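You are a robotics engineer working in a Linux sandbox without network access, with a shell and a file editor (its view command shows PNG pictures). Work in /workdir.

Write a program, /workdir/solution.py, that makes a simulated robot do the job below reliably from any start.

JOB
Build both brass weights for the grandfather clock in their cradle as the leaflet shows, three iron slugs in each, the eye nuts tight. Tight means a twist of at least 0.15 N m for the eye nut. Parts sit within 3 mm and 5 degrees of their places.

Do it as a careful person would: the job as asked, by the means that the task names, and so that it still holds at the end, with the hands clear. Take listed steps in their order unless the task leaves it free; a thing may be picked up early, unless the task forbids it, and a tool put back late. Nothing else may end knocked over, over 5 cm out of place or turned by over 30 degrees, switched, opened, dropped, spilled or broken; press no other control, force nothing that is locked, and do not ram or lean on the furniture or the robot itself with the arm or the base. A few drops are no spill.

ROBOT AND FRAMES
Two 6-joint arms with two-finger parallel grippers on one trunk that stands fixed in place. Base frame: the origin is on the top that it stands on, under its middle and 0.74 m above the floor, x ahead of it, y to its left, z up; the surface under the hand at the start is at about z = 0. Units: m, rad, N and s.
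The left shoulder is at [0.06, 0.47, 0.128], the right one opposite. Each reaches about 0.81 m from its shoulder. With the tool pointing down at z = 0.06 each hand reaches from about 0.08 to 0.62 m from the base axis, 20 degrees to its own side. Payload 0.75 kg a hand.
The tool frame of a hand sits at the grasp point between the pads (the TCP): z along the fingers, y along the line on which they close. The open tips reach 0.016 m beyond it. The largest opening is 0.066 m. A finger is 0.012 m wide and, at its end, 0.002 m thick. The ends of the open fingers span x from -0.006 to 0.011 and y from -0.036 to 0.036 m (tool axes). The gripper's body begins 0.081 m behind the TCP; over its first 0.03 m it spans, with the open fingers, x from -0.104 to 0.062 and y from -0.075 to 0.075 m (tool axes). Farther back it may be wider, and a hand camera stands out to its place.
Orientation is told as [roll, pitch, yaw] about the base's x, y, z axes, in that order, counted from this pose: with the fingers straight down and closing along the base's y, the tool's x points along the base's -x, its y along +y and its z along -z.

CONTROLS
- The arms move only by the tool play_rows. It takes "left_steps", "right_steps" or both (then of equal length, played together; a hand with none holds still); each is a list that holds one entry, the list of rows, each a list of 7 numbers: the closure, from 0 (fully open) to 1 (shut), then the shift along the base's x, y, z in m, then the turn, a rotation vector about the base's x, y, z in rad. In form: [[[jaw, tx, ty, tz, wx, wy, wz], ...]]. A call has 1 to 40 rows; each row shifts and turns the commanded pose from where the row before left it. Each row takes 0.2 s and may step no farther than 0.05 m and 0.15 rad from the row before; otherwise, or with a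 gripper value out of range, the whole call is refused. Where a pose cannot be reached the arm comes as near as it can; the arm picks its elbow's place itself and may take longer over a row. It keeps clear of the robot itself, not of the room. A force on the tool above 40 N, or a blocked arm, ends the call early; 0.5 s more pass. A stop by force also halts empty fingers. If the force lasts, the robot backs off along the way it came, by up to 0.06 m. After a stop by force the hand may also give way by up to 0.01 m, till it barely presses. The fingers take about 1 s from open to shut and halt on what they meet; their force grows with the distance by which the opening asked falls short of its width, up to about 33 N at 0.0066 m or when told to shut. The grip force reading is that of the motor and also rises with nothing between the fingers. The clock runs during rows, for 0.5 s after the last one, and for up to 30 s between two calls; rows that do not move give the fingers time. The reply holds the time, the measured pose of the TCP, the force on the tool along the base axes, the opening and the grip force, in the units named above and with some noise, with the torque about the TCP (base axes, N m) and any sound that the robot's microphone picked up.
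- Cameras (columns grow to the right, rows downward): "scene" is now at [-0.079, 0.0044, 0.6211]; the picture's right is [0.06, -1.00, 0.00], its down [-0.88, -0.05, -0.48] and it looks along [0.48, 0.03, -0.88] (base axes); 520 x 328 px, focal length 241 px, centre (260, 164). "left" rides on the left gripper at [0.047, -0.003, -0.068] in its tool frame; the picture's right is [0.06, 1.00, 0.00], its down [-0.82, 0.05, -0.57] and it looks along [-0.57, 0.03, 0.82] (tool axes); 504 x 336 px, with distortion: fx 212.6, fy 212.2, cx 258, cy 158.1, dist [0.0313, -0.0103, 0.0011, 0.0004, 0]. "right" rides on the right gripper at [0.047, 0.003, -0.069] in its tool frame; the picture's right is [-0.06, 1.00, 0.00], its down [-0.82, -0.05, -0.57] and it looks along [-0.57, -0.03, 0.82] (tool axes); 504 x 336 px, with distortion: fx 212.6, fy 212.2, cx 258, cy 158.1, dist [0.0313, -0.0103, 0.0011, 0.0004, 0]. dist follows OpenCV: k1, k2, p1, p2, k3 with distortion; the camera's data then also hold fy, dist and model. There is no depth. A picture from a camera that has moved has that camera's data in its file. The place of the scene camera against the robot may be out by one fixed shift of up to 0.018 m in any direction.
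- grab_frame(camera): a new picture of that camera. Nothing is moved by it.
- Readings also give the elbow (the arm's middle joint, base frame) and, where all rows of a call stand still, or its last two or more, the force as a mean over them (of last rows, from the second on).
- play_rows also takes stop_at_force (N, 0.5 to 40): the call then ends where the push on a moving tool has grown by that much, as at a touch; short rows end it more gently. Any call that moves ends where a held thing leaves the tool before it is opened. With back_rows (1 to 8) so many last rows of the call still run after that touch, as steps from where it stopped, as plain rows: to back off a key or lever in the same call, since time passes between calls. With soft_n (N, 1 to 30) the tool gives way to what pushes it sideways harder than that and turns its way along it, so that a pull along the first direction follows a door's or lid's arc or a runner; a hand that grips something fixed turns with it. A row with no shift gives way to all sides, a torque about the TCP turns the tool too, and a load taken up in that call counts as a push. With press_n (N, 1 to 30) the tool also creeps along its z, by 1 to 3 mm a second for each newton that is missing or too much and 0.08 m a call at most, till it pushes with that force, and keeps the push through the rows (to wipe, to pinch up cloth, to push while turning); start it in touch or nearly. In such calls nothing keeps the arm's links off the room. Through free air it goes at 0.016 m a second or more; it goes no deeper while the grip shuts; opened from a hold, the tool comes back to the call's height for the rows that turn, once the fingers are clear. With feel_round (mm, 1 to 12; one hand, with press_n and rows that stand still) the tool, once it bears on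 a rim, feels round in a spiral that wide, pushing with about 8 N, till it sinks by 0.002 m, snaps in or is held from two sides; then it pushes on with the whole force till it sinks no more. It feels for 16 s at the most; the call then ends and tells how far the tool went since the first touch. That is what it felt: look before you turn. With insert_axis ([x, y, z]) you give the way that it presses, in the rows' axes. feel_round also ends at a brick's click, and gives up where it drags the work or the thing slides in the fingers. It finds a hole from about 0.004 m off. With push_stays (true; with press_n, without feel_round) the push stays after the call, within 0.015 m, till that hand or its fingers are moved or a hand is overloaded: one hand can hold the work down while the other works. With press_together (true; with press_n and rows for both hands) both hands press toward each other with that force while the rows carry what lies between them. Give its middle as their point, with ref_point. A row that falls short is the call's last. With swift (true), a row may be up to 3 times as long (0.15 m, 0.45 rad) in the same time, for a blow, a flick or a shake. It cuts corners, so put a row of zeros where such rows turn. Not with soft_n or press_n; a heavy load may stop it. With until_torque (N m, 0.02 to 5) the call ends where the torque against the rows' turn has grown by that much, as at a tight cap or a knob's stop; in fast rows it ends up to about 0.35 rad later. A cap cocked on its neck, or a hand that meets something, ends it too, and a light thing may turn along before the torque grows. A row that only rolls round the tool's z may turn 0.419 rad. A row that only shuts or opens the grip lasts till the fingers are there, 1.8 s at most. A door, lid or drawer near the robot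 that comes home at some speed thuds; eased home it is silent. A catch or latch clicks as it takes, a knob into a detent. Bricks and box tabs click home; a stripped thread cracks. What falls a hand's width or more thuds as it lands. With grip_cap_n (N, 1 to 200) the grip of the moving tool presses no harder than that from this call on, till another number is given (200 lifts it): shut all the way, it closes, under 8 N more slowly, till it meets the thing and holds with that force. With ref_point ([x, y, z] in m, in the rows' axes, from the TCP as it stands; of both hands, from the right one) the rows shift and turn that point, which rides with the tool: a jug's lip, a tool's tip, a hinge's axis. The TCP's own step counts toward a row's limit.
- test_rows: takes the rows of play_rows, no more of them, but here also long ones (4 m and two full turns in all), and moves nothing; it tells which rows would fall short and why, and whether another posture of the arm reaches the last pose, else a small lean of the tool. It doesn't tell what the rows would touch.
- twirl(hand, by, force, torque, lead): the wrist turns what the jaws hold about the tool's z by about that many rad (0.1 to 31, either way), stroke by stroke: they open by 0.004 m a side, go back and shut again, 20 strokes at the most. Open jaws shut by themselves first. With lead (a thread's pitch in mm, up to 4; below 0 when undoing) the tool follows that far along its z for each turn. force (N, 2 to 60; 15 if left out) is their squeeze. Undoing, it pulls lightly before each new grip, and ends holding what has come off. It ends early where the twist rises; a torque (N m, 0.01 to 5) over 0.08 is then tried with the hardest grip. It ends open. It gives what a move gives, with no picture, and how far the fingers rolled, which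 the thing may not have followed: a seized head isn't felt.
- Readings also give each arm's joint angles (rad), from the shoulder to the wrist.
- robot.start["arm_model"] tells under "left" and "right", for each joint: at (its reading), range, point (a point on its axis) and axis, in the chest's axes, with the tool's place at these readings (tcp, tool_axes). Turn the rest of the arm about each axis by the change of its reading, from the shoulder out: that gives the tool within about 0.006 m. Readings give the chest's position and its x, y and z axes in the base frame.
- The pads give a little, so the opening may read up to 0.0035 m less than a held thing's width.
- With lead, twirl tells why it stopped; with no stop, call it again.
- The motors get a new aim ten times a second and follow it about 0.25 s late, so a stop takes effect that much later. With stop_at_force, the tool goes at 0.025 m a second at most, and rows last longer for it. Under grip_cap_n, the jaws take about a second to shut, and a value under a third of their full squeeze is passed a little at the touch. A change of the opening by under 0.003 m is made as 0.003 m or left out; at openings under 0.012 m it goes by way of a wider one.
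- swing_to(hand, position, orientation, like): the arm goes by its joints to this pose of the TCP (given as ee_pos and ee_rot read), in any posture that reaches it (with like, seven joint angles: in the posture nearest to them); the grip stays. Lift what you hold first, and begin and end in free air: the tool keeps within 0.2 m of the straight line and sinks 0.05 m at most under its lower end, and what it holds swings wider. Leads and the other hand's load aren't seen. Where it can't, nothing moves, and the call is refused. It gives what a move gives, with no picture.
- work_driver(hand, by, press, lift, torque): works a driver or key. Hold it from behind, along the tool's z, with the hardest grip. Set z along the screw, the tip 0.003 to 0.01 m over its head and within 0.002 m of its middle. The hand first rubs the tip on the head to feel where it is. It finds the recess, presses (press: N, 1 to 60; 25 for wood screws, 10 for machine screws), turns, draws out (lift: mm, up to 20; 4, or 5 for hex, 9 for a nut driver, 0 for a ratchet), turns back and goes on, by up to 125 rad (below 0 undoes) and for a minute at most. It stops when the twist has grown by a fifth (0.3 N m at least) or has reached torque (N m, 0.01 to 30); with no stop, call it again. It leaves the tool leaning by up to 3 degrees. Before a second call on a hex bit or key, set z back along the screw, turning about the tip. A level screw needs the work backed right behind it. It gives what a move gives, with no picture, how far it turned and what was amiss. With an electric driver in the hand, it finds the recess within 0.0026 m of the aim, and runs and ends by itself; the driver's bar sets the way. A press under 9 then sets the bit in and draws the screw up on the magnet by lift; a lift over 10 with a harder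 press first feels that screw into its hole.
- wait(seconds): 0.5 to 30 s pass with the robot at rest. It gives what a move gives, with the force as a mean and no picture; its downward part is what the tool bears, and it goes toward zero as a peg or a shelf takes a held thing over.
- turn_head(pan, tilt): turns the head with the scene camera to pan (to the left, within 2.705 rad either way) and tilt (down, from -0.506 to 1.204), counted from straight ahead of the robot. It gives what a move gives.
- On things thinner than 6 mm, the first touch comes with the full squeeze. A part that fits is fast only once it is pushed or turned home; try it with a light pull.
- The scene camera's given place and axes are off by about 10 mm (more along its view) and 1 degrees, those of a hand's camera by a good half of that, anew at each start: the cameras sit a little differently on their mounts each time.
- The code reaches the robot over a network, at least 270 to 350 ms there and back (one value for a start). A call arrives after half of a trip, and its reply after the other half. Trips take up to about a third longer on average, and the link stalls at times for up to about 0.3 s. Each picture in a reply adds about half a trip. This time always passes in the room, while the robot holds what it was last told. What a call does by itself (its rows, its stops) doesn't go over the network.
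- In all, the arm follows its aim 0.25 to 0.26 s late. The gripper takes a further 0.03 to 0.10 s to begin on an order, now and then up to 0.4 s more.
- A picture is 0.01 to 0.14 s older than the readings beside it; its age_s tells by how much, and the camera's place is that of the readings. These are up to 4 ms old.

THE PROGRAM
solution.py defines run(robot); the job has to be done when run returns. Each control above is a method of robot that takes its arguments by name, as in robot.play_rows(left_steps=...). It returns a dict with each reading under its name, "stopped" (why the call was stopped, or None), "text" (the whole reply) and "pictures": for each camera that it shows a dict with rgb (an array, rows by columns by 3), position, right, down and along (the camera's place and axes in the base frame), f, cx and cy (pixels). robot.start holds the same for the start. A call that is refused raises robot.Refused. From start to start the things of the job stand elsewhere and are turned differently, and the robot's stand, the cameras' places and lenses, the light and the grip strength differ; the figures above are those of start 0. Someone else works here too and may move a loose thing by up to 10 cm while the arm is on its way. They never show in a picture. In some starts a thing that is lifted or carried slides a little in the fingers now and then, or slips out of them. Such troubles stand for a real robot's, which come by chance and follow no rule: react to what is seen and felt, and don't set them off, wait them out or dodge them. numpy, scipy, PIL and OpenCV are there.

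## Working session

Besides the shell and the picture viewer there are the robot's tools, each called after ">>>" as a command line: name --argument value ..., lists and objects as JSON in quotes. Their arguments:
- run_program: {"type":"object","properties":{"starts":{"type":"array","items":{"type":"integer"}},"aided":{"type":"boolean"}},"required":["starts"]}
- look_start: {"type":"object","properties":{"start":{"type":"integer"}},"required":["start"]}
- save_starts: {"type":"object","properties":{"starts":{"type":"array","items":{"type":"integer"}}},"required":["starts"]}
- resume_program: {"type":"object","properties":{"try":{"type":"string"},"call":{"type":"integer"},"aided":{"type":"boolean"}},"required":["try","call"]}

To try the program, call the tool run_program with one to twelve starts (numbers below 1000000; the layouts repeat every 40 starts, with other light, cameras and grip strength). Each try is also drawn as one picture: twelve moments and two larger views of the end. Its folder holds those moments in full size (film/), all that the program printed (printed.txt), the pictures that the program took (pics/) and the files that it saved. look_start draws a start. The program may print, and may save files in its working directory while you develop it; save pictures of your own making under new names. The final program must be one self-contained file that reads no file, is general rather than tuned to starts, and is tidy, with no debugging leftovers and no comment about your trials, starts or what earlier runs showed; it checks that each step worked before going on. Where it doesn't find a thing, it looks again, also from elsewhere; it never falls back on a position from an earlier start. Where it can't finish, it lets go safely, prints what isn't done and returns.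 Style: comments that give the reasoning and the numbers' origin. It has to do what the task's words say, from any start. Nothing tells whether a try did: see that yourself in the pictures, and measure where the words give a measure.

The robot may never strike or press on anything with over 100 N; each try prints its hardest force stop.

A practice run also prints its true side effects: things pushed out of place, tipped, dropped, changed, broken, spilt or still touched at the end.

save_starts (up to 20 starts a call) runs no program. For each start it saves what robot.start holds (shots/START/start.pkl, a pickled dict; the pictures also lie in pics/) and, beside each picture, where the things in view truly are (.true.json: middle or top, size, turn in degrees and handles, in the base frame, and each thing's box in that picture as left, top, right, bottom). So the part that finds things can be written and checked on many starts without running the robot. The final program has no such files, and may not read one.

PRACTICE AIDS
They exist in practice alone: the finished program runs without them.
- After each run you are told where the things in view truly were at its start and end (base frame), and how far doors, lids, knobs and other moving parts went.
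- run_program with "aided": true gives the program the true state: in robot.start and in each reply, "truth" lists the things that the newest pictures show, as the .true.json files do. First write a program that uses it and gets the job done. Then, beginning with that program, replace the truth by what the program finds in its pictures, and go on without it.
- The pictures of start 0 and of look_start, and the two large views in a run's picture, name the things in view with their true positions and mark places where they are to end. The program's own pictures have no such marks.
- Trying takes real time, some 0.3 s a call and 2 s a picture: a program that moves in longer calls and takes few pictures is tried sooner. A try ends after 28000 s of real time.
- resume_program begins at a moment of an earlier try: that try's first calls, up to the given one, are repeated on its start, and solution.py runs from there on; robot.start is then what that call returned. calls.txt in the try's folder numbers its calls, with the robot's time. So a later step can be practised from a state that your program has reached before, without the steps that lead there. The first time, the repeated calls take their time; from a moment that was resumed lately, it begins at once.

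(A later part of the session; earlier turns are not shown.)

```bash
cd /workdir && cat src/60_plan.py
```

```text
# ------------------------------------------------------------------ planning
# The grips on each part, as (tilt of the fingers from its axis, height on the
# axis, how far beyond the TCP that lies).
# A slant lets the rod pass in front of the hand. The flat tops and the nuts are
# taken with the very fingertips.
GRIPS = {"spindle": [(tilt, 0.09, 0.004) for tilt in (40, 52, 64, -52)],
         "slug": [(0, 0.026, 0.002), (17, 0.026, 0.002), (32, 0.026, 0.002), (42, 0.026, 0.002),
                  (51, 0.027, 0.003), (59, 0.031, 0.003), (-48, 0.027, 0.003)],
         "shell": [(tilt, 0.115, 0.003) for tilt in (15, 32, 45, 58, -48)],
         "top": [(tilt, 0.0105, 0.012) for tilt in (0, 18, 32, 42)],
         "nut": [(tilt, 0.0075, 0.0105) for tilt in (60, 74, 86, -60, -74, -86)]}
SPINS = rad(np.arange(0, 360, 10))
# A pose scores up to 1 with ample room all round, and 0 where it just fails.
GOOD_ENOUGH, EASY = 0.15, 0.35


def pre_opening(kind):
    return min(WIDTH[kind] + 0.024, FULL_OPENING)


def grip_poses(part):
    """Tool poses (grips x spins) that hold a part where it is."""
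    tilt, height, beyond = np.array(GRIPS[part.kind]).T[..., None]
    R = part.R @ attitude(SPINS, rad(tilt))
    return part.along(height[..., None]) - beyond[..., None] * R[..., 2], R


def spins_of(part):
    """The turns about its own axis that leave a part lying as it does."""
    return SPINS[::18] if part.kind == "nut" and not part.upright else SPINS


def rest_poses(kind, spot):
    """Ways to put a part down: on its foot, or a nut flat and facing any way."""
    if kind == "nut":
        return [resting(kind, spot, rad(103), 0.018, azimuth) for azimuth in SPINS[::4]]
    return [Thing(kind, spot)]


def carrying_poses(held, p, R):
    """Tool poses that bring a held part to the place p with the axes R."""
    tool = R @ held.R.T
    return p - tool @ held.p, tool


def own_gap(centres, radii):
    """Room between a hand and its own upper arm."""
    apart = norm(centres[..., :-10, None, :] - centres[..., None, -3:, :], axis=-1)
    return (apart - radii[:-10, None] - radii[-3:]).min((-1, -2))


def arm_gap(centres, radii, arm, q):
    """Room between spheres and an arm at these joint angles."""
    theirs, sizes = arm.spheres(q, arm.in_tool())
    square = (centres**2).sum(-1)[..., None] + (theirs**2).sum(-1) - 2 * centres @ theirs.T
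    return (np.sqrt(np.maximum(square, 0)) - sizes).min(-1) - radii


def room_round(arm, q, in_tool, solids, others):
    """Room round an arm at joint angles q, with the other arm at any of 'others'."""
    centres, radii = arm.spheres(q, in_tool)
    gap = gaps(centres, radii, solids + [TABLE])
    for theirs in others:
        gap = np.minimum(gap, arm_gap(centres, radii, arm.other, theirs) - 0.025)
    return np.minimum(gap.min(-1), own_gap(centres, radii) + 0.02)


def way_points(arm, goal, count):
    """Postures to go by: folded ones, those that the arm came by, then random
    ones. These lie close to either end, or above it and the more turned and
    drawn in the farther from it."""
    but_waist = np.arange(6) > 0
    ends, like = np.array([arm.q, goal]), RANDOM.integers(2, size=count)
    p, R = arm.pose(ends[like])
    spread = RANDOM.uniform(0, 1, count)
    about = turn(2, spread * (ends[1 - like, 0] - ends[like, 0] + RANDOM.normal(0, 0.3, count)))
    p = arm.shoulder + (about @ (p - arm.shoulder)[..., None])[..., 0]
    p += np.outer(np.sqrt(RANDOM.uniform(0, 1, count)) * np.maximum(0.32 - p[:, 2], 0.08), UP)
    p -= (np.sqrt(spread) * RANDOM.uniform(0, 0.45, count))[:, None] * (p - arm.shoulder) * [1, 1, 0]
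    # A held part stays upright only by way of yaws between those at the ends.
    yaw = np.where(np.arange(count) % 2, spread * RANDOM.normal(0, 1, count), RANDOM.uniform(-np.pi, np.pi, count))
    above = arm.joints(p, turn(2, yaw) @ about @ R)
    close = ends[like] + spread[:, None] * RANDOM.normal(0, [0.15, 0.3, 0.3, 0.5, 0.4, 0.6], (count, 6))
    folded = above + RANDOM.uniform(0, 1, (count, 1)) * (PARK - above) * but_waist
    nodes = RANDOM.permutation(np.vstack([above, folded, close[::2]]))
    nodes = np.vstack([PARK, ends + (PARK - ends) * but_waist, *arm.trail, nodes])
    return nodes[range_left(nodes) > 0]


def match_grips(pick, put, part, into_socket):
    """Scores for carrying a part with each grip and spin. A round part can be
    put down facing any way. A spindle fits its socket in four ways only, and as
    long as its boss has not been seen it should be possible to meet any."""
    if not into_socket:
        reach = put.max(1, keepdims=True)
    else:
        quarters = put.reshape(len(put), 4, -1).max(1)
        if part.yaw_known:
            reach = np.tile(np.minimum(quarters, np.roll(quarters, 1, 1)), 4)
        else:
            reach = np.maximum(quarters, 0).mean(1, keepdims=True)
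    return np.minimum(pick, reach) * (1 + 0.1 * np.maximum(pick, reach))


class Scene:
    """What is known to be on the table, and what the arms can do among it."""

    def __init__(self, fixtures, loose, table):
        self.fixtures, self.loose, self.cradle = fixtures, loose, fixtures[0]
        self.steps = [0, 0]  # how far each weight has got
        self.stacks = [[], []]
        self.doubtful = []  # room kept free round a part that has gone missing
        # Cells well inside the table's edges; the things on it leave holes to fill.
        table = ndimage.minimum_filter(ndimage.maximum_filter(table, 25), 25 + 30)
        self.ground = GRID[::8, ::8][table[::8, ::8]]

    def seat(self, index, height=0.0):
        return self.cradle.p + self.cradle.R[:, 1] * SOCKET_OFFSET * (2 * index - 1) + height * UP

    def set_steps(self, index, steps):
        self.steps[index] = steps
        self.stacks[index] = [Thing(f"stack {steps}", self.seat(index), self.cradle.R)] if steps else []

    def later(self, steps, without=None):
        """The scene after so many steps, with the loose parts that are then left."""
        scene = copy.copy(self)
        scene.steps, scene.stacks, scene.doubtful = [0, 0], [[], []], []
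        scene.loose = [part for part in self.loose if LAST_STEP[part.kind] >= steps and part is not without]
        for index in (0, 1):
            scene.set_steps(index, max(steps, self.steps[index]))
        return scene

    def beneath(self, index):
        return self.stacks[index] or [self.cradle]

    def missing(self):
        """The kinds of part of which fewer are known than are still needed."""
        needed = Counter(kind for steps in self.steps for kind, _ in STEPS[steps:])
        return list(needed - Counter(part.kind for part in self.loose))

    def things(self):
        return self.fixtures + self.loose + self.stacks[0] + self.stacks[1]

    def obstacles(self, without=()):
        # The window sill runs along behind the leaflet. A hand that went round
        # the back of the mast would hardly find its way home.
        sill = Solid(self.cradle.p + [0.65, 0, 0], (0.2, 2, 0.22))
        divide = Solid((-0.2, 0, 0.45), (0.2, 0, 0.3))
        lugs = Solid(self.cradle.p, (0.01, 0.134, 0.005), self.cradle.R)
        things = [thing for thing in self.things() if thing not in without]
        return solids_of(things) + MAST + ARM_BASES + [sill, divide, lugs] + self.doubtful

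    def columns(self, arm, part, p, R, beneath=()):
        """Judge tool poses that hold a part at rest on the table or on a stack.
        The hand comes straight down to such a pose and leaves straight up, both
        with the part and without. Gives a score, positive where this can be
        done, and the rise after which the arm is free to swing."""
        shape, p, R = p.shape[:-1], p.reshape(-1, 3), R.reshape(-1, 3, 3)
        score, rise = np.full(len(p), -1.0), np.zeros(len(p))
        can = (range_left(arm.joints(p, R)) > 0) & (np.abs(R[:, 2, 1]) < 0.3)
        if can.any():
            p, R = p[can], R[can]
            least = np.maximum(top_of([part, *beneath]) + 0.028 - p[:, 2],
                               max(top_of(beneath) + 0.024 - part.p[2], 0.04))
            rises = np.c_[least[:, None] * np.linspace(0, 1, 6), least[:, None] + [0.03, 0.06, 0.1]]
            q = arm.joints(p[:, None] + rises[..., None] * UP, R[:, None])
            others, own = self.obstacles([part, *beneath]), [TABLE] + solids_of([part, *beneath])
            room = []
            for opening, heights in ((pre_opening(part.kind), slice(0, 5)), (FULL_OPENING, slice(5, 9))):
                centres, radii = arm.spheres(np.nan_to_num(q[:, heights]), hand_spheres(opening))
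                close = gaps(centres, radii, own)
                fingers = close[..., :FINGER_SPHERES]  # they have to come near, but not touch
                fingers[:] = np.where(fingers < -0.0015, -1, fingers + 0.02)
                room.append(np.minimum(np.minimum(close, gaps(centres, radii, others)).min(-1),
                                       own_gap(centres, radii)))
            room = np.hstack(room)
            carried = part.spheres()
            lifted = gaps(carried[:, :3] + rises[..., None, None] * UP, carried[:, 3], others).min(-1)
            free = (room > 0.018) & (lifted > 0.012) & (np.arange(9) >= 5)
            first, rows = free.argmax(1), np.arange(len(p))
            quality = np.minimum((room - 0.005) / 0.013, range_left(q) / 0.2)
            worst = np.minimum.accumulate(quality, 1)[rows, first]
            # The arm moves most evenly with its elbow bent and its forearm little rolled.
            q = np.nan_to_num(q)
            even = 1 - 0.08 * np.abs(q[:, 0, 3]) - 0.6 * ramp(q[rows, first, 2], 1.2, 0.6)
            score[can] = np.where(free.any(1), np.minimum(worst, 1) * even, -1)
            rise[can] = rises[rows, first]
        return score.reshape(shape), rise.reshape(shape)

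    def grip_scores(self, arm, part, beneath=()):
        p, R = grip_poses(part)
        p[:, ~np.isin(SPINS, spins_of(part))] = np.nan
        return self.columns(arm, part, p, R, beneath)[0]

    def fitting_scores(self, arm, index):
        """Scores of the grips for putting the next part on a weight."""
        kind, height = STEPS[self.steps[index]]
        return self.grip_scores(arm, Thing(kind, self.seat(index, height), self.cradle.R), self.beneath(index))

    def free_spots(self, room, without=()):
        """Free places on the table before the robot."""
        spots = self.ground[(np.abs(self.ground[:, 0] - 0.28) < 0.26) & (np.abs(self.ground[:, 1]) < 0.4)]
        return spots[gaps(spots + 0.015 * UP, np.array([room]), self.obstacles(without)) > 0]

    def dragging(self, arm, nut, end):
        """The best way to set the shut fingertips into a lying nut's eye and to
        draw it to a spot: the score, and the tool's pose in the eye."""
        tilt = np.repeat(rad([0, 15, -15, 30, -30, 42, -42]), 18)
        R = attitude(np.tile(SPINS[::2], 7), tilt)
        # The lower corner of the 0.012 m wide tips goes to the eye's middle.
        eye = nut.along(RING_MIDDLE) * [1, 1, 0]
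        p = eye - FINGERTIP * R[..., 2] - 0.006 * np.sin(tilt)[:, None] * R[..., 0]
        way = np.vstack([np.outer([0.07, 0.035], UP), np.outer(np.linspace(0, 1, 6), end - eye),
                         end - eye + np.outer([0.035, 0.07], UP)])
        q = arm.joints(p[:, None] + way, R[:, None])
        centres, radii = arm.spheres(np.nan_to_num(q), hand_spheres(0))
        room = gaps(centres, radii, self.obstacles([nut]))
        room[..., :FINGER_SPHERES] += 0.005
        room = np.minimum(room.min(-1), own_gap(centres, radii))
        score = np.minimum(np.minimum((room - 0.005) / 0.013, range_left(q) / 0.2).min(1), 1)
        score *= 1 - 0.5 * np.abs(tilt) - 0.08 * np.abs(np.nan_to_num(q[:, 2, 3]))
        return score.max(), p[score.argmax()], R[score.argmax()]

    def route(self, arm, goal):
        """Corners of a way in joint space, from a small random road map whose
        edges are only checked when a shortest way uses them. It keeps 0.03 m of
        room, or less where there is no other way."""
        start, in_tool, solids, others = arm.q, arm.in_tool(), self.obstacles(), [arm.other.q]
        ends, axes = arm.pose(np.array([start, goal]))
        end_room = room_round(arm, np.array([start, goal]), in_tool, solids, others)

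        def lean(R):
            return np.arccos(np.clip((R @ arm.held.R[:, 2])[..., 2], -1, 1))

        def passable(q, margin):
            """The arm may begin and end in a tight place if it gains room from
            there. A part is kept near upright, so as not to swivel."""
            p, R = arm.pose(q)
            wanted = (end_room - 0.003 + 6 * margin * norm(p[:, None] - ends, axis=-1)).min(-1)
            good = room_round(arm, q, in_tool, solids, others) > np.minimum(wanted, margin)
            if arm.held:
                good &= lean(R) < max(rad(45 if margin > 0.025 else 65), lean(axes).max() + rad(10))
            return good

        def passable_edge(a, b, margin):
            line = a + np.linspace(0, 1, int(joint_distance(a, b) / margin) + 3)[:, None] * (b - a)
            return passable(line[::6], margin).all() and passable(line, margin).all()

        if passable_edge(start, goal, 0.03):
            return [goal]
        for count, margin in ((150, 0.03), (400, 0.03), (600, 0.022), (1200, 0.015)):
            nodes = way_points(arm, goal, count)
            nodes = np.vstack([start, goal, nodes[passable(nodes, margin)][:count // 3]])
            length = joint_distance(nodes[:, None], nodes)
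            cost, checked = length + 0.15 + 0.1 * length**2, set()
            while len(checked) < count:
                total, before = dijkstra(cost, indices=0, return_predecessors=True)
                if not np.isfinite(total[1]):
                    break
                way = [1]
                while way[0] != 0:
                    way.insert(0, before[way[0]])
                for edge in zip(way, way[1:]):
                    if edge not in checked:
                        checked.add(edge)
                        if not passable_edge(*nodes[list(edge)], margin):
                            cost[edge] = cost[edge[::-1]] = np.inf
                            break
                else:
                    return list(nodes[way[1:]])
        return None

    def viewpoints(self, arm, points, elevations, distances, subjects=(), others=()):
        """Joint angles from which a hand camera sees these points, with the
        azimuth of its sight and a score. The points come to lie just beyond the
        fingertips in the picture, 20 degrees from the tool's z. The other arm
        may go on to the joint angles 'others' meanwhile."""
        azimuth, elevation, distance = (g.ravel() for g in np.meshgrid(SPINS, rad(elevations), distances))
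        sight = heading(azimuth) * np.cos(elevation)[:, None] - np.sin(elevation)[:, None] * UP
        eye = points.mean(0) - distance[:, None] * sight
        R = attitude(azimuth, rad(70) - elevation)
        q = arm.joints(eye - R @ arm.mount[0], R)
        can = range_left(q) > 0.02
        q, eye, azimuth, distance = q[can], eye[can], azimuth[can], distance[can]
        room = room_round(arm, q, hand_spheres(FULL_OPENING), self.obstacles(), [arm.other.q, *others])
        rays = points[:, None] + np.linspace(0.25, 0.9, 12)[:, None] * (eye[:, None, None] - points[:, None])
        solids = [solid for solid in self.obstacles(subjects) if solid not in self.doubtful]
        clear = np.minimum(gaps(rays, np.zeros(1), solids), arm_gap(rays, 0, arm.other, arm.other.q))
        shown = ramp(clear.min(-1), 0.0, 0.01).mean(-1)
        score = shown * ramp(room, 0.02, 0.03) * np.sqrt(min(distances) / distance)
        good = (score > 0.2) & (shown > 0.6)
        return q[good], azimuth[good], score[good]
```

```bash
cd /workdir && sed -n 1,300p src/70_job.py
```

```text
# ------------------------------------------------------------------- the job
# Poses (x, y, z, azimuth, tilt) from which the left hand photographs the table;
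# the right hand takes their mirror images. In this order the arm stays above
# all that can stand on the table, and the wrist turns enough to show its errors.
SURVEY = [(0.25, 0.2, 0.24, -120, 30), (0.15, 0.55, 0.33, -105, -15), (0.55, 0.35, 0.33, -150, -30),
          (0.15, 0.1, 0.28, 120, -45), (0.35, 0.3, 0.33, -165, -45), (0.2, 0.15, 0.28, -150, -45),
          (0.25, 0.35, 0.28, -105, -45), (0.1, 0.05, 0.24, -15, -15), (0.3, 0.25, 0.33, 90, 0),
          (0.6, 0.4, 0.33, 120, -45), (0.35, 0.3, 0.33, 75, -15), (0.35, 0.3, 0.33, 45, 15)]
SEARCH_SPOTS = np.array([(x, y, 0) for x, ys in ((-0.02, (-0.2, 0.2)), (0.25, (-0.5, -0.25, 0, 0.25, 0.5)),
                                                 (0.5, (-0.45, -0.15, 0.15, 0.45))) for y in ys])
# How high a part's foot is when it meets the socket, the rod or the slugs.
ENTRY = {"spindle": CRADLE_TOP, "slug": ROD_TIP, "shell": 0.159, "top": ROD_TIP, "nut": ROD_TIP}
NUT_START = 0.182  # the foot of a nut whose countersink rests on the rod
THIN_WALL_GRIP = 15  # N, for the shells
# The twist that is put on a nut beyond the wrist's friction (N m): twice what
# the job asks, and short of the 0.45 at which the eye prises the fingers open.
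TIGHT = 0.3
MOST_SETBACKS = 12  # in a row
MOST_ATTEMPTS = 90  # in all; the job takes 16 if every part lies handy


class Job:
    def __init__(self, robot):
        self.robot, self.scene = robot, None
        self.arms = left, right = [Arm(robot, side) for side in ("left", "right")]
        left.other, right.other = right, left
        self.slack_nuts = {}  # those that are on a rod but not yet tight, by weight
        self.last_seen = np.zeros(3)  # where a search for missing parts begins
        self.setbacks = 0  # since the last part went on

    def varied(self, scores):
        """Scores with some chance in them after a setback, so that a retry goes
        about it in another way."""
        return scores * (1 - min(0.3 * self.setbacks, 0.8) * RANDOM.random(np.shape(scores)))

    # Moving and looking.
    def reach(self, arm, goal):
        """Swing to these joint angles if there is a free way. Gives whether there was."""
        arm.leave()
        if not arm.held:
            arm.jaw = 0.0
        way = self.scene.route(arm, goal)
        if way:
            arm.swing(way)
        return bool(way)

    def go(self, arm, goal):
        if not self.reach(arm, goal):
            raise Trouble(f"the {arm.side} arm finds no free way")

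    def park(self, arm):
        if joint_distance(arm.q, PARK) > 0.15:
            self.go(arm, PARK)

    def view(self, arm):
        """A picture in which what the fingers and the other arm hide is marked."""
        view = View(arm, *arm.photograph())
        own, other = (np.c_[a.spheres(a.q, hand_spheres(float(a.reading("opening"))))] for a in (arm, arm.other))
        view.screens = np.vstack([own[:FINGER_SPHERES * (arm.jaw > 0)], other])
        return view

    def observe(self, arm, viewpoints, count=1, apart=np.pi):
        """Take pictures from the best of these viewpoints that are near at hand.
        Their azimuths are spread out, modulo the angle 'apart'."""
        (q, azimuth, score), views = viewpoints, []
        for _ in range(count + 3):
            if len(views) == count or score.max(initial=0) <= 0:
                break
            best = self.varied(score / (1 + 0.15 * joint_distance(q, arm.q))).argmax()
            if self.reach(arm, q[best]):
                views.append(self.view(arm))
                score = score * ramp(np.abs(wrap(azimuth - azimuth[best], apart)), 0, apart / max(count, 3))
            else:
                score = score * (joint_distance(q, q[best]) > 0.5)
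        return views

    # Knowing where the parts are.
    def survey(self):
        """Photograph the table, calibrate the arms on it and find all on it."""
        for arm in self.arms:
            arm.swing([arm.q - 0.2 * np.eye(6)[1], PARK])  # up by the shoulder first
        shots = []
        for turned in (0, 12):
            for arm, mirror in zip(self.arms, (1, -1)):
                for x, y, z, azimuth, tilt in SURVEY:
                    q = arm.joints(np.array([x, mirror * y, z]), attitude(rad(mirror * azimuth), rad(tilt)))
                    arm.swing([np.clip(q + rad(turned) * np.eye(6)[5], Q_LOW, Q_HIGH)])
                    shots.append((arm, *arm.photograph()))
                arm.swing([PARK])
                arm.lens = Lens([picture for taker, picture, _ in shots if taker is arm])
            views = [View(*shot) for shot in shots]
            agreement = align_landmarks(views, self.arms)
            fixtures = find_fixtures(views)
            if fixtures and agreement > 0.6:
                parts = find_parts(views, fixtures)
                calibrate(views, fixtures, parts)
                self.scene = Scene(fixtures, parts, plan_of(views, 0.0)["table"] > 0.6)
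                return
        raise Trouble("the cradle and what stands round it were not found")

    def lose(self, part):
        """Forget a part, and keep clear of where it may be until it is found."""
        self.scene.loose = [other for other in self.scene.loose if other is not part]
        self.last_seen = part.p * [1, 1, 0]
        self.scene.doubtful.append(post(*part.p[:2], 0.13, part.height))

    def gone(self, views):
        """The loose parts in whose place the pictures show bare table."""
        def bare(view, part):
            core = part.pieces()[0][1].mean(0) + 0.004 * np.vstack([np.eye(3), -np.eye(3)])
            return view.shows(core[0], 0.45) and view.looks("table", view.project(core)).mean() > 0.8

        return [part for part in self.scene.loose if any(bare(view, part) for view in views)]

    def search(self):
        """Look for missing parts, from where the last one was lost outward."""
        scene = self.scene
        spots = sorted(SEARCH_SPOTS, key=lambda spot: norm(spot - self.last_seen))
        for spot in [self.last_seen] + spots:
            arm = self.arms[int(spot[1] < 0)]
            self.park(arm.other)
            views = self.observe(arm, scene.viewpoints(arm, spot[None], (50, 65, 80), (0.3, 0.35)), 3, 2 * np.pi)
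            scene.loose = [part for part in scene.loose if part not in self.gone(views)]
            scene.loose += find_parts(views, scene.things())
            if not scene.missing():
                scene.doubtful = []
                return
        self.last_seen = SEARCH_SPOTS[np.argmax(norm(SEARCH_SPOTS - self.last_seen, axis=1))] / 2
        raise Trouble(f"nowhere to be seen: {', '.join(scene.missing())}")

    def locate(self, view, part, reaches, least=0.5):
        """Refine a loose part's place, and make sure that nothing has gone. The
        part counts as gone if its share of support is under 'least'."""
        seen = part.copy()
        round_part = part.upright and part.kind != "nut"
        fit([view], [seen], reaches, ON_TABLE * [1, 1, 1, 1, 1, not round_part], pointing=0.0003)
        share = support([view], seen)[1]
        if share >= 0.5:
            part.p, part.R = seen.p, seen.R
        lost = [other for other in self.gone([view]) if other is not part] + [part] * int(share < least)
        for thing in lost:
            self.lose(thing)
        if lost:
            raise Trouble(f"a {lost[0].kind} is not where it was")

    def look_at(self, arm, part):
        self.park(arm.other)
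        points = np.array([part.along(0.01), part.along(0.7 * part.height)])
        for view in self.observe(arm, self.scene.viewpoints(arm, points, (35, 50, 65), (0.17, 0.21, 0.26), [part])):
            self.locate(view, part, (14, 8, 4, 2, 2))

    # Handling parts.
    def pick(self, arm, part, rate):
        """Take a part off the table. 'rate' turns the scores of its grips there
        into scores for the whole way that it is to go."""
        scene = self.scene
        self.look_at(arm, part)
        rating = rate(scene.grip_scores(arm, part))
        if rating.max() <= 0:
            raise Trouble(f"a {part.kind} cannot be reached after all")
        grip = np.unravel_index(self.varied(rating).argmax(), rating.shape)
        p, R = (array[grip] for array in grip_poses(part))
        rise = scene.columns(arm, part, p, R)[1]
        self.go(arm, arm.joints(p + rise * UP, R))
        arm.way_out = p[2] + rise
        view = self.view(arm)
        if part.kind != "spindle" and view.shows(part.along(0.8 * part.height)):
            self.locate(view, part, (8, 4, 2, 2), least=0)
            p, R = (array[grip] for array in grip_poses(part))
        if pre_opening(part.kind) < FULL_OPENING:
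            arm.set_opening(pre_opening(part.kind))
        arm.settle(p + (rise - 0.006) * UP, R, 0.0015)
        left = arm.lower(p, R)
        if left > 0.003:
            self.lose(part)
            raise Trouble(f"the fingers met something on their way to a {part.kind}")
        before = arm.pose()
        arm.set_opening(0, grip_cap_n=THIN_WALL_GRIP if part.kind == "shell" else 200)
        # The pads draw the part into the plane midway between them.
        held = part.seen_from(*before)
        gripped = held.along(GRIPS[part.kind][grip[0]][1]) * [1, 0, 1]
        held.R = from_rotvec(np.cross(held.R[:, 2], unit(held.R[:, 2] * [1, 0, 1]))) @ held.R
        held.p = gripped - held.R[:, 2] * GRIPS[part.kind][grip[0]][1]
        arm.held = held
        scene.loose.remove(part)
        self.check_hold(arm)
        arm.leave()
        self.check_hold(arm)

    def holds(self, arm):
        """The pads give by up to 0.0035 m on the wide parts."""
        width = WIDTH[arm.held.kind]
        return max(width - 0.006, 0.002) < arm.reading("opening") < width + 0.003

    def check_hold(self, arm):
        if not self.holds(arm):
            raise Trouble(f"the {arm.held.kind} is not between the fingers")

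    def release(self, arm):
        """Let go, rise and open wide. Gives the part as it was left."""
        part, arm.held = arm.held.carried_by(*arm.pose()), None
        arm.set_opening(pre_opening(part.kind), grip_cap_n=200)
        arm.leave()
        if arm.jaw > 0:
            arm.set_opening(FULL_OPENING)
        return part

    def measure(self, arm, views, references=()):
        """Find how the held part lies in the fingers, and where the references
        are against it."""
        p, R = arm.pose()
        views = views + [self.view(arm)]
        share, part, references = fit_held(views, arm.held, p, R, references)
        if share < 0.3:
            raise Trouble(f"the {part.kind} in the hand cannot be made out")
        arm.held = part.seen_from(p, R)
        return references

    def placing(self, arm, placed, spins, beneath=()):
        """The best of these turns about its axis for bringing the held part to
        a pose: the score, the turn, and the rise above the tool's pose there."""
        p, R = carrying_poses(arm.held, placed.p, placed.R @ turn(2, spins))
        score, rise = self.scene.columns(arm, placed, p, R, beneath)
        best = self.varied(score / (1 + 0.05 * joint_distance(np.nan_to_num(arm.joints(p, R)), arm.q))).argmax()
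        return score[best], spins[best], rise[best]

    def find_boss(self, arm, index):
        """Hold a spindle up for the other camera, which sees the square boss
        under the disc from the side. Its outline tells the yaw."""
        scene = self.scene
        for height in (0.17, 0.13, 0.09, 0.05):
            q = arm.joints(*carrying_poses(arm.held, scene.seat(index, height), turn(2, SPINS)))
            room = room_round(arm, np.nan_to_num(q), arm.in_tool(), scene.obstacles(), [arm.other.q])
            score = np.minimum(range_left(q) / 0.2, ramp(room, 0.01, 0.03)) - 0.1 * np.abs(np.nan_to_num(q[:, 3]))
            if score.max() > 0.5:
                break
        self.go(arm, q[self.varied(score / (1 + 0.1 * joint_distance(np.nan_to_num(q), arm.q))).argmax()])
        boss = arm.held.carried_by(*arm.pose()).along(0.007)
        viewpoints = scene.viewpoints(arm.other, boss[None], (0, 6, 12), (0.15, 0.18, 0.22))
        views = self.observe(arm.other, viewpoints, 4, np.pi / 2)
        self.measure(arm, views)
        spindle = arm.held.carried_by(*arm.pose())
        spindle.R = spindle.R @ turn(2, boss_yaw(views, spindle))
        spindle.yaw_known = True
        arm.held = spindle.seen_from(*arm.pose())

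    def put_on(self, arm, index):
        """Add the held part to a weight."""
        scene, (kind, height) = self.scene, STEPS[self.scene.steps[index]]
        if kind == "spindle" and not arm.held.yaw_known:
            self.find_boss(arm, index)
        height = NUT_START if kind == "nut" else height
        yaws = bearing(scene.cradle.R[:, 0]) + SPINS[::9 if kind == "spindle" else 1]
        beneath, target = scene.beneath(index), scene.seat(index, height)
        self.park(arm.other)
        score, yaw, rise = self.placing(arm, Thing(kind, target), yaws, beneath)
        if score <= 0:
            return self.set_aside(arm)
        p, R = carrying_poses(arm.held, target, turn(2, yaw))
        self.go(arm, arm.joints(p + rise * UP, R))
        self.check_hold(arm)
        arm.way_out = p[2] + rise
        # The other camera looks along the line on which the fingers close, so
        # that it sees what the hand's own camera cannot judge.
        part = arm.held.carried_by(*arm.pose())
        points = np.array([part.along(0.01), Thing(kind, target).along(0.7 * part.height)])
        q, azimuth, score = scene.viewpoints(
            arm.other, points, (12, 22, 32, 42), np.array([0.16, 0.19, 0.23, 0.28]) + 0.3 * np.ptp(points[:, 2]),
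            beneath + [scene.cradle], arm.joints(p + np.outer([0, rise / 2], UP), R))
        score = score * (0.3 + np.abs(heading(azimuth) @ R[:, 1]))
        views = self.observe(arm.other, (q, azimuth, score), 2 if kind in ("spindle", "nut") else 1)
        seen = self.measure(arm, views, [scene.cradle] + scene.stacks[index])[-1]
        shift = seen.along(ENTRY[kind]) - beneath[0].along(ENTRY[kind])
        target = target + shift * [1, 1, 0]
        if self.placing(arm, Thing(kind, target), np.array([yaw]), beneath)[0] <= -0.2:
            raise Trouble(f"the {kind} has slid too far in the fingers")
        # The fingertips that hold a top may meet the shell's rim first; from
        # there it drops in. A boss turned by over 4 degrees stays in the chamfer.
        near = 0.006 if kind == "top" else 0.002
        for twist in rad([0, 5, -5, 10, -10]):
            p, R = carrying_poses(arm.held, target, turn(2, yaw + twist))
            arm.settle(p + (ENTRY[kind] + 0.012 - height) * UP, R)
            left = arm.lower(p, R, [ENTRY[kind] - height], near)
            self.check_hold(arm)
            if not (kind == "spindle" and 0.008 < left < 0.0125):
                break
        else:
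            arm.held.yaw_known = False
        if left > near + 0.0015 * (kind != "nut"):
            raise Trouble(f"the {kind} stuck {1000 * left:.0f} mm above its place")
        part = self.release(arm)
        self.confirm(arm, part, target)
        scene.set_steps(index, scene.steps[index] + 1)
        self.setbacks = 0
        if kind == "nut":
            self.slack_nuts[index] = part

    def confirm(self, arm, part, target):
```

```bash
cd /workdir && sed -n 301,600p src/70_job.py
```

```text
        """Check that a part has stayed in its place. If the pictures from where
        the hands are leave a doubt, the arm looks again from two other sides."""
        def in_place(views):
            part.p = target.copy()
            fit(views, [part], (4, 3, 2), (0.0015, 0.0015, 0.003, 0.02, 0.02, 0.2 * (part.kind == "nut")))
            count, share = support(views, part)
            return count > 8 and share > 0.1 and norm(part.p - target) < 0.004

        if in_place([self.view(taker) for taker in self.arms]):
            return
        scene = self.scene
        scene.doubtful.append(post(*target[:2], 0.04, 0.23))
        self.park(arm.other)
        viewpoints = scene.viewpoints(arm, part.middle[None], (15, 30, 45), (0.19, 0.23, 0.28),
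                                      scene.stacks[0] + scene.stacks[1])
        views = self.observe(arm, viewpoints, 2)
        scene.doubtful.pop()
        if not in_place(views):
            self.lose(part)
            raise Trouble(f"the {part.kind} did not stay in its place")

    # Making parts reachable.
    def hemmed(self, part):
        """Whether a part will be hard to take by the time that it is needed."""
        later = self.scene.later(LAST_STEP[part.kind] + 1, part)
        later.loose = []
        return max(later.grip_scores(arm, part).max() for arm in self.arms) < EASY

    def staging(self, part, reach):
        """A way to rest a part on a free spot, from where it can go on to the
        weights, and which scores well by 'reach'. Gives the score and the part so."""
        scene, kind = self.scene, part.kind
        then, later = (scene.later(LAST_STEP[kind] + more, part) for more in (0, 1))
        seats = [index for index in (0, 1) if scene.steps[index] <= LAST_STEP[kind]]
        fitting = {(arm, index): then.fitting_scores(arm, index) for arm in self.arms for index in seats}
        best = -1, None
        for room in (0.08, 0.05):
            spots = scene.free_spots(room, [part])
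            spots = spots[norm(spots - part.p, axis=1) > 0.1]
            for spot in sorted(spots, key=lambda spot: norm(spot - scene.cradle.p + [0.13, 0, 0]))[:120:2]:
                for placed in rest_poses(kind, spot):
                    score = reach(placed)
                    if score > max(best[0], 0):
                        picks = {arm: later.grip_scores(arm, placed) for arm in self.arms}
                        onward = min((max(match_grips(picks[arm], fitting[arm, index], placed, kind == "spindle").max()
                                          for arm in self.arms) for index in seats), default=1)
                        best = max(best, (min(score, max(onward, 0.01)), placed), key=lambda option: option[0])
                if best[0] > 0.7:
                    return best
        return best

    def set_aside(self, arm):
        """Put the held part down on a free spot of the table."""
        self.park(arm.other)
        part = arm.held.carried_by(*arm.pose())
        score, placed = self.staging(part, lambda placed: self.placing(arm, placed, spins_of(placed))[0])
        if score <= 0:
            raise Trouble(f"there is no room to put the {part.kind} down")
        _, spin, rise = self.placing(arm, placed, spins_of(placed))
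        placed.R, placed.yaw_known = placed.R @ turn(2, spin), part.yaw_known
        p, R = carrying_poses(arm.held, placed.p, placed.R)
        self.go(arm, arm.joints(p + rise * UP, R))
        self.check_hold(arm)
        arm.way_out = p[2] + rise
        arm.lower(p - 0.002 * UP, R, near=0.006)
        self.release(arm)
        self.scene.loose.append(placed)

    def relay(self, part, least=0.02):
        """Move a part to where it is easier to take. Gives whether it could."""
        scene = self.scene
        picks = {arm: scene.grip_scores(arm, part) for arm in self.arms}
        arms = sorted(self.arms, key=lambda arm: -picks[arm].max())
        if part.kind == "nut" and picks[arms[0]].max() < GOOD_ENOUGH and self.drag(part, least):
            return True
        for arm in arms:
            if picks[arm].max() > least:
                def rate(pick, placed):
                    return match_grips(pick, scene.grip_scores(arm, placed), part, False)

                score, goal = self.staging(part, lambda placed: rate(picks[arm], placed).max() / picks[arm].max())
                if score > EASY:
                    self.pick(arm, part, lambda pick: rate(pick, goal))
                    self.set_aside(arm)
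                    return True
        return False

    def drag(self, nut, least):
        """Where the open fingers have no room beside a lying nut, their shut
        tips can still bear on its eye and draw it out. Gives whether they can."""
        scene, later = self.scene, self.scene.later(len(STEPS), nut)
        eye, solids, options = nut.along(RING_MIDDLE) * [1, 1, 0], scene.obstacles([nut]), []
        for end in scene.free_spots(0.05, [nut]):
            if 0.04 < norm(end - eye) < 0.2:
                way = np.outer(np.linspace(0, 1, 12), end - eye)[:, None] + nut.spheres()[:, :3]
                room = np.minimum(gaps(way, np.zeros(1), solids), 0.025)
                if (room > room[0] - 0.001).all():
                    ease = np.mean([max(later.grip_scores(arm, lying).max() for arm in self.arms) for lying in (
                        resting("nut", end, rad(103), RING_MIDDLE, bearing(nut.R[:, 2]) + off) for off in (-0.4, 0.4))])
                    options.append((ease - 2 * norm(end - eye), end))
        plans = [(scene.dragging(arm, nut, end)[0], value, arm, end)
                 for value, end in sorted(options, key=lambda option: -option[0])[:24] for arm in self.arms]
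        plans = [plan for plan in plans if plan[0] > least and plan[1] > 0]
        if not plans:
            return False
        _, _, arm, end = max(plans, key=lambda plan: self.varied(min(plan[0], 0.6) + plan[1]))
        self.look_at(arm, nut)
        score, p, R = scene.dragging(arm, nut, end)
        if score <= 0:
            raise Trouble("a nut cannot be reached after all")
        self.go(arm, arm.joints(p + 0.07 * UP, R))
        arm.way_out = p[2] + 0.07
        arm.set_opening(0.001)
        arm.settle(p + 0.025 * UP, R)
        free = arm.trailing()
        # Slanting tips rest on the wire, up to 0.009 m above the table.
        if arm.lower(p, R, [0.009], near=0.009) < 0.012:
            shift = end - nut.along(RING_MIDDLE) * [1, 1, 0]
            for share in np.linspace(0, 1, int(norm(shift) / 0.015) + 2):
                spare = np.clip(6 * arm.give(), 0.003, 0.009) - (arm.trailing() - free)
                arm.glide(np.r_[(p + share * shift)[:2], max(arm.pose()[0][2] - spare, p[2])], R, step=0.007)
            nut.p = nut.p + shift
        arm.leave()
        self.lose(nut)
        return True

    # The nuts.
    def screwing_pose(self, index, nut):
        """The arm and its joint angles with the fingertips astride the top of the
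        eye, as near to upright as it reaches, and a stroke ahead of the wrist."""
        wire = self.scene.seat(index, NUT_START - 0.003 + RING_MIDDLE + RING_RADIUS)
        for tilt in rad(np.arange(0, 25, 3)):
            for arm in sorted(self.arms, key=lambda arm: norm(arm.shoulder - wire)):
                R = attitude(bearing(wire - arm.shoulder), tilt)
                p = wire - 0.003 * R[:, 2]
                q = arm.joints(p + np.outer([0, 0.04], UP), R)
                if range_left(q).min() > 0.08:
                    across = nut.R[:, 0] @ R
                    q[:, 5] += np.arctan2(-across[0], across[1])
                    q[:, 5] += wrap(q[0, 5] + 1.1, np.pi) - 1.1 - q[0, 5]
                    return arm, q
        raise Trouble("no arm reaches the nut from above")

    def tighten(self, index):
        """Run a nut down its thread by half turns, after which the flat eye lies
        between the fingers as before. It takes six turns to the top."""
        nut = self.slack_nuts[index]
        arm, (low, high) = self.screwing_pose(index, nut)
        self.park(arm.other)
        self.go(arm, high)
        p, R = arm.pose(low)
        arm.way_out = p[2] + 0.04
        arm.settle(p + 0.034 * UP, R)
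        arm.lower(p, R)
        free = twist = 0.0
        for _ in range(24):
            arm.settle(p, arm.pose(np.r_[low[:5], arm.goal[5]])[1])
            arm.set_opening(0.01)  # gently first, so that the eye turns flat to the pads
            if not 0.002 < arm.set_opening(0) < 0.009:
                arm.set_opening(FULL_OPENING)
                raise Trouble("the nut's eye is not between the fingers")
            end = min(arm.q[5] + np.pi, 1.9)
            if arm.roll(end - arm.q[5], until_torque=0.2):
                while (twist := arm.twist() - free) < TIGHT and arm.q[5] < end + 0.7:
                    arm.roll(0.12)
            else:
                free = min(free or 1.0, arm.twist())
            nut.R = turn(2, bearing(arm.pose()[1][:, 1]))
            arm.set_opening(0.046)
            if twist >= TIGHT:
                break
            if arm.roll(-np.pi):
                arm.roll(end - np.pi - arm.q[5])
        else:
            raise Trouble("the nut does not get tight")
        arm.leave()
        del self.slack_nuts[index]
        print(f"Nut {index + 1} took {twist:.2f} N m.")

    # The order of work.
    def advance(self):
        """Put on one more part in the leaflet's order, or make that possible."""
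        scene, step = self.scene, min(self.scene.steps)
        kind = STEPS[step][0]
        seats = [index for index in (0, 1) if scene.steps[index] == step]
        puts = {(arm, index): scene.fitting_scores(arm, index) for arm in self.arms for index in seats}

        def rate(pick, part, arm, index):
            return match_grips(pick, puts[arm, index], part, kind == "spindle")

        holder = next((arm for arm in self.arms if arm.held), None)
        if holder:
            if holder.held.kind != kind:
                return self.set_aside(holder)
            return self.put_on(holder, max(seats, key=lambda index: puts[holder, index].max()))
        # Parts that the growing stacks would hem in are put on or moved first.
        hemmed = [part for part in scene.loose if self.hemmed(part)]
        if any(self.relay(part, GOOD_ENOUGH) for part in hemmed if part.kind != kind):
            return None
        parts, options = [part for part in scene.loose if part.kind == kind], []
        for part in parts:
            for arm in self.arms:
                pick = scene.grip_scores(arm, part)
                options += [(rate(pick, part, arm, index).max(), part, arm, index) for index in seats]
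        for some, least in ((hemmed, GOOD_ENOUGH), (parts, EASY), (parts, GOOD_ENOUGH)):
            usable = [option for option in options if option[1] in some and option[0] > least]
            if usable:
                _, part, arm, index = max(usable, key=lambda option: self.varied(option[0]))
                self.pick(arm, part, lambda pick: rate(pick, part, arm, index))
                return self.put_on(arm, index)
            if (least == GOOD_ENOUGH or kind == "nut") and any(self.relay(part) for part in some if part in parts):
                return None
        neighbours = sorted((norm(other.p - part.p), n) for n, other in enumerate(scene.loose)
                            for part in parts if other is not part)
        if not any(self.relay(scene.loose[n]) for distance, n in neighbours if distance < 0.2):
            for part in parts:
                self.lose(part)
            raise Trouble(f"no {kind} can be reached")
        return None

    def recover(self):
        """After a failed step: give up a part that is no longer held, and rise."""
        for arm in self.arms:
            if arm.held and not self.holds(arm):
                self.lose(arm.held.carried_by(*arm.pose()))
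                opening, arm.held = pre_opening(arm.held.kind), None
                arm.set_opening(opening, grip_cap_n=200)
            if arm.way_out is None and arm.pose()[0][2] < 0.1:
                arm.way_out = arm.pose()[0][2] + 0.04
            arm.leave()

    def build(self):
        scene, failed = self.scene, False
        for _ in range(MOST_ATTEMPTS):
            if min(scene.steps) == len(STEPS) and not self.slack_nuts:
                return
            try:
                if failed:
                    self.recover()
                failed = False
                if self.slack_nuts:
                    self.tighten(next(iter(self.slack_nuts)))
                elif scene.missing() and not any(arm.held for arm in self.arms):
                    self.search()
                else:
                    self.advance()
            except Trouble as trouble:
                print(f"Trying again, as {trouble}.")
                self.setbacks, failed = self.setbacks + 1, True
                if self.setbacks > MOST_SETBACKS:
                    raise
        raise Trouble("the work does not come to an end")

    def finish(self):
        """Put down what is still held, and take the hands out of the way."""
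        for arm in self.arms:
            try:
                self.recover()
                if arm.held:
                    self.set_aside(arm)
                self.park(arm)
            except (Trouble, self.robot.Refused) as trouble:
                print(f"The {arm.side} arm stays where it is, as {trouble}.")

    def report(self):
        for index in (0, 1):
            steps = self.scene.steps[index] if self.scene else 0
            lacking = [kind for kind, _ in STEPS[steps:]] + ["tightening"] * (index in self.slack_nuts)
            print(f"Weight {index + 1}: " + (f"not done: {', '.join(lacking)}." if lacking else "done."))


def run(robot):
    job = Job(robot)
    try:
        job.survey()
        job.build()
    except (Trouble, robot.Refused) as trouble:
        print(f"Giving up, as {trouble}.")
    if job.scene:
        job.finish()
    job.report()
```

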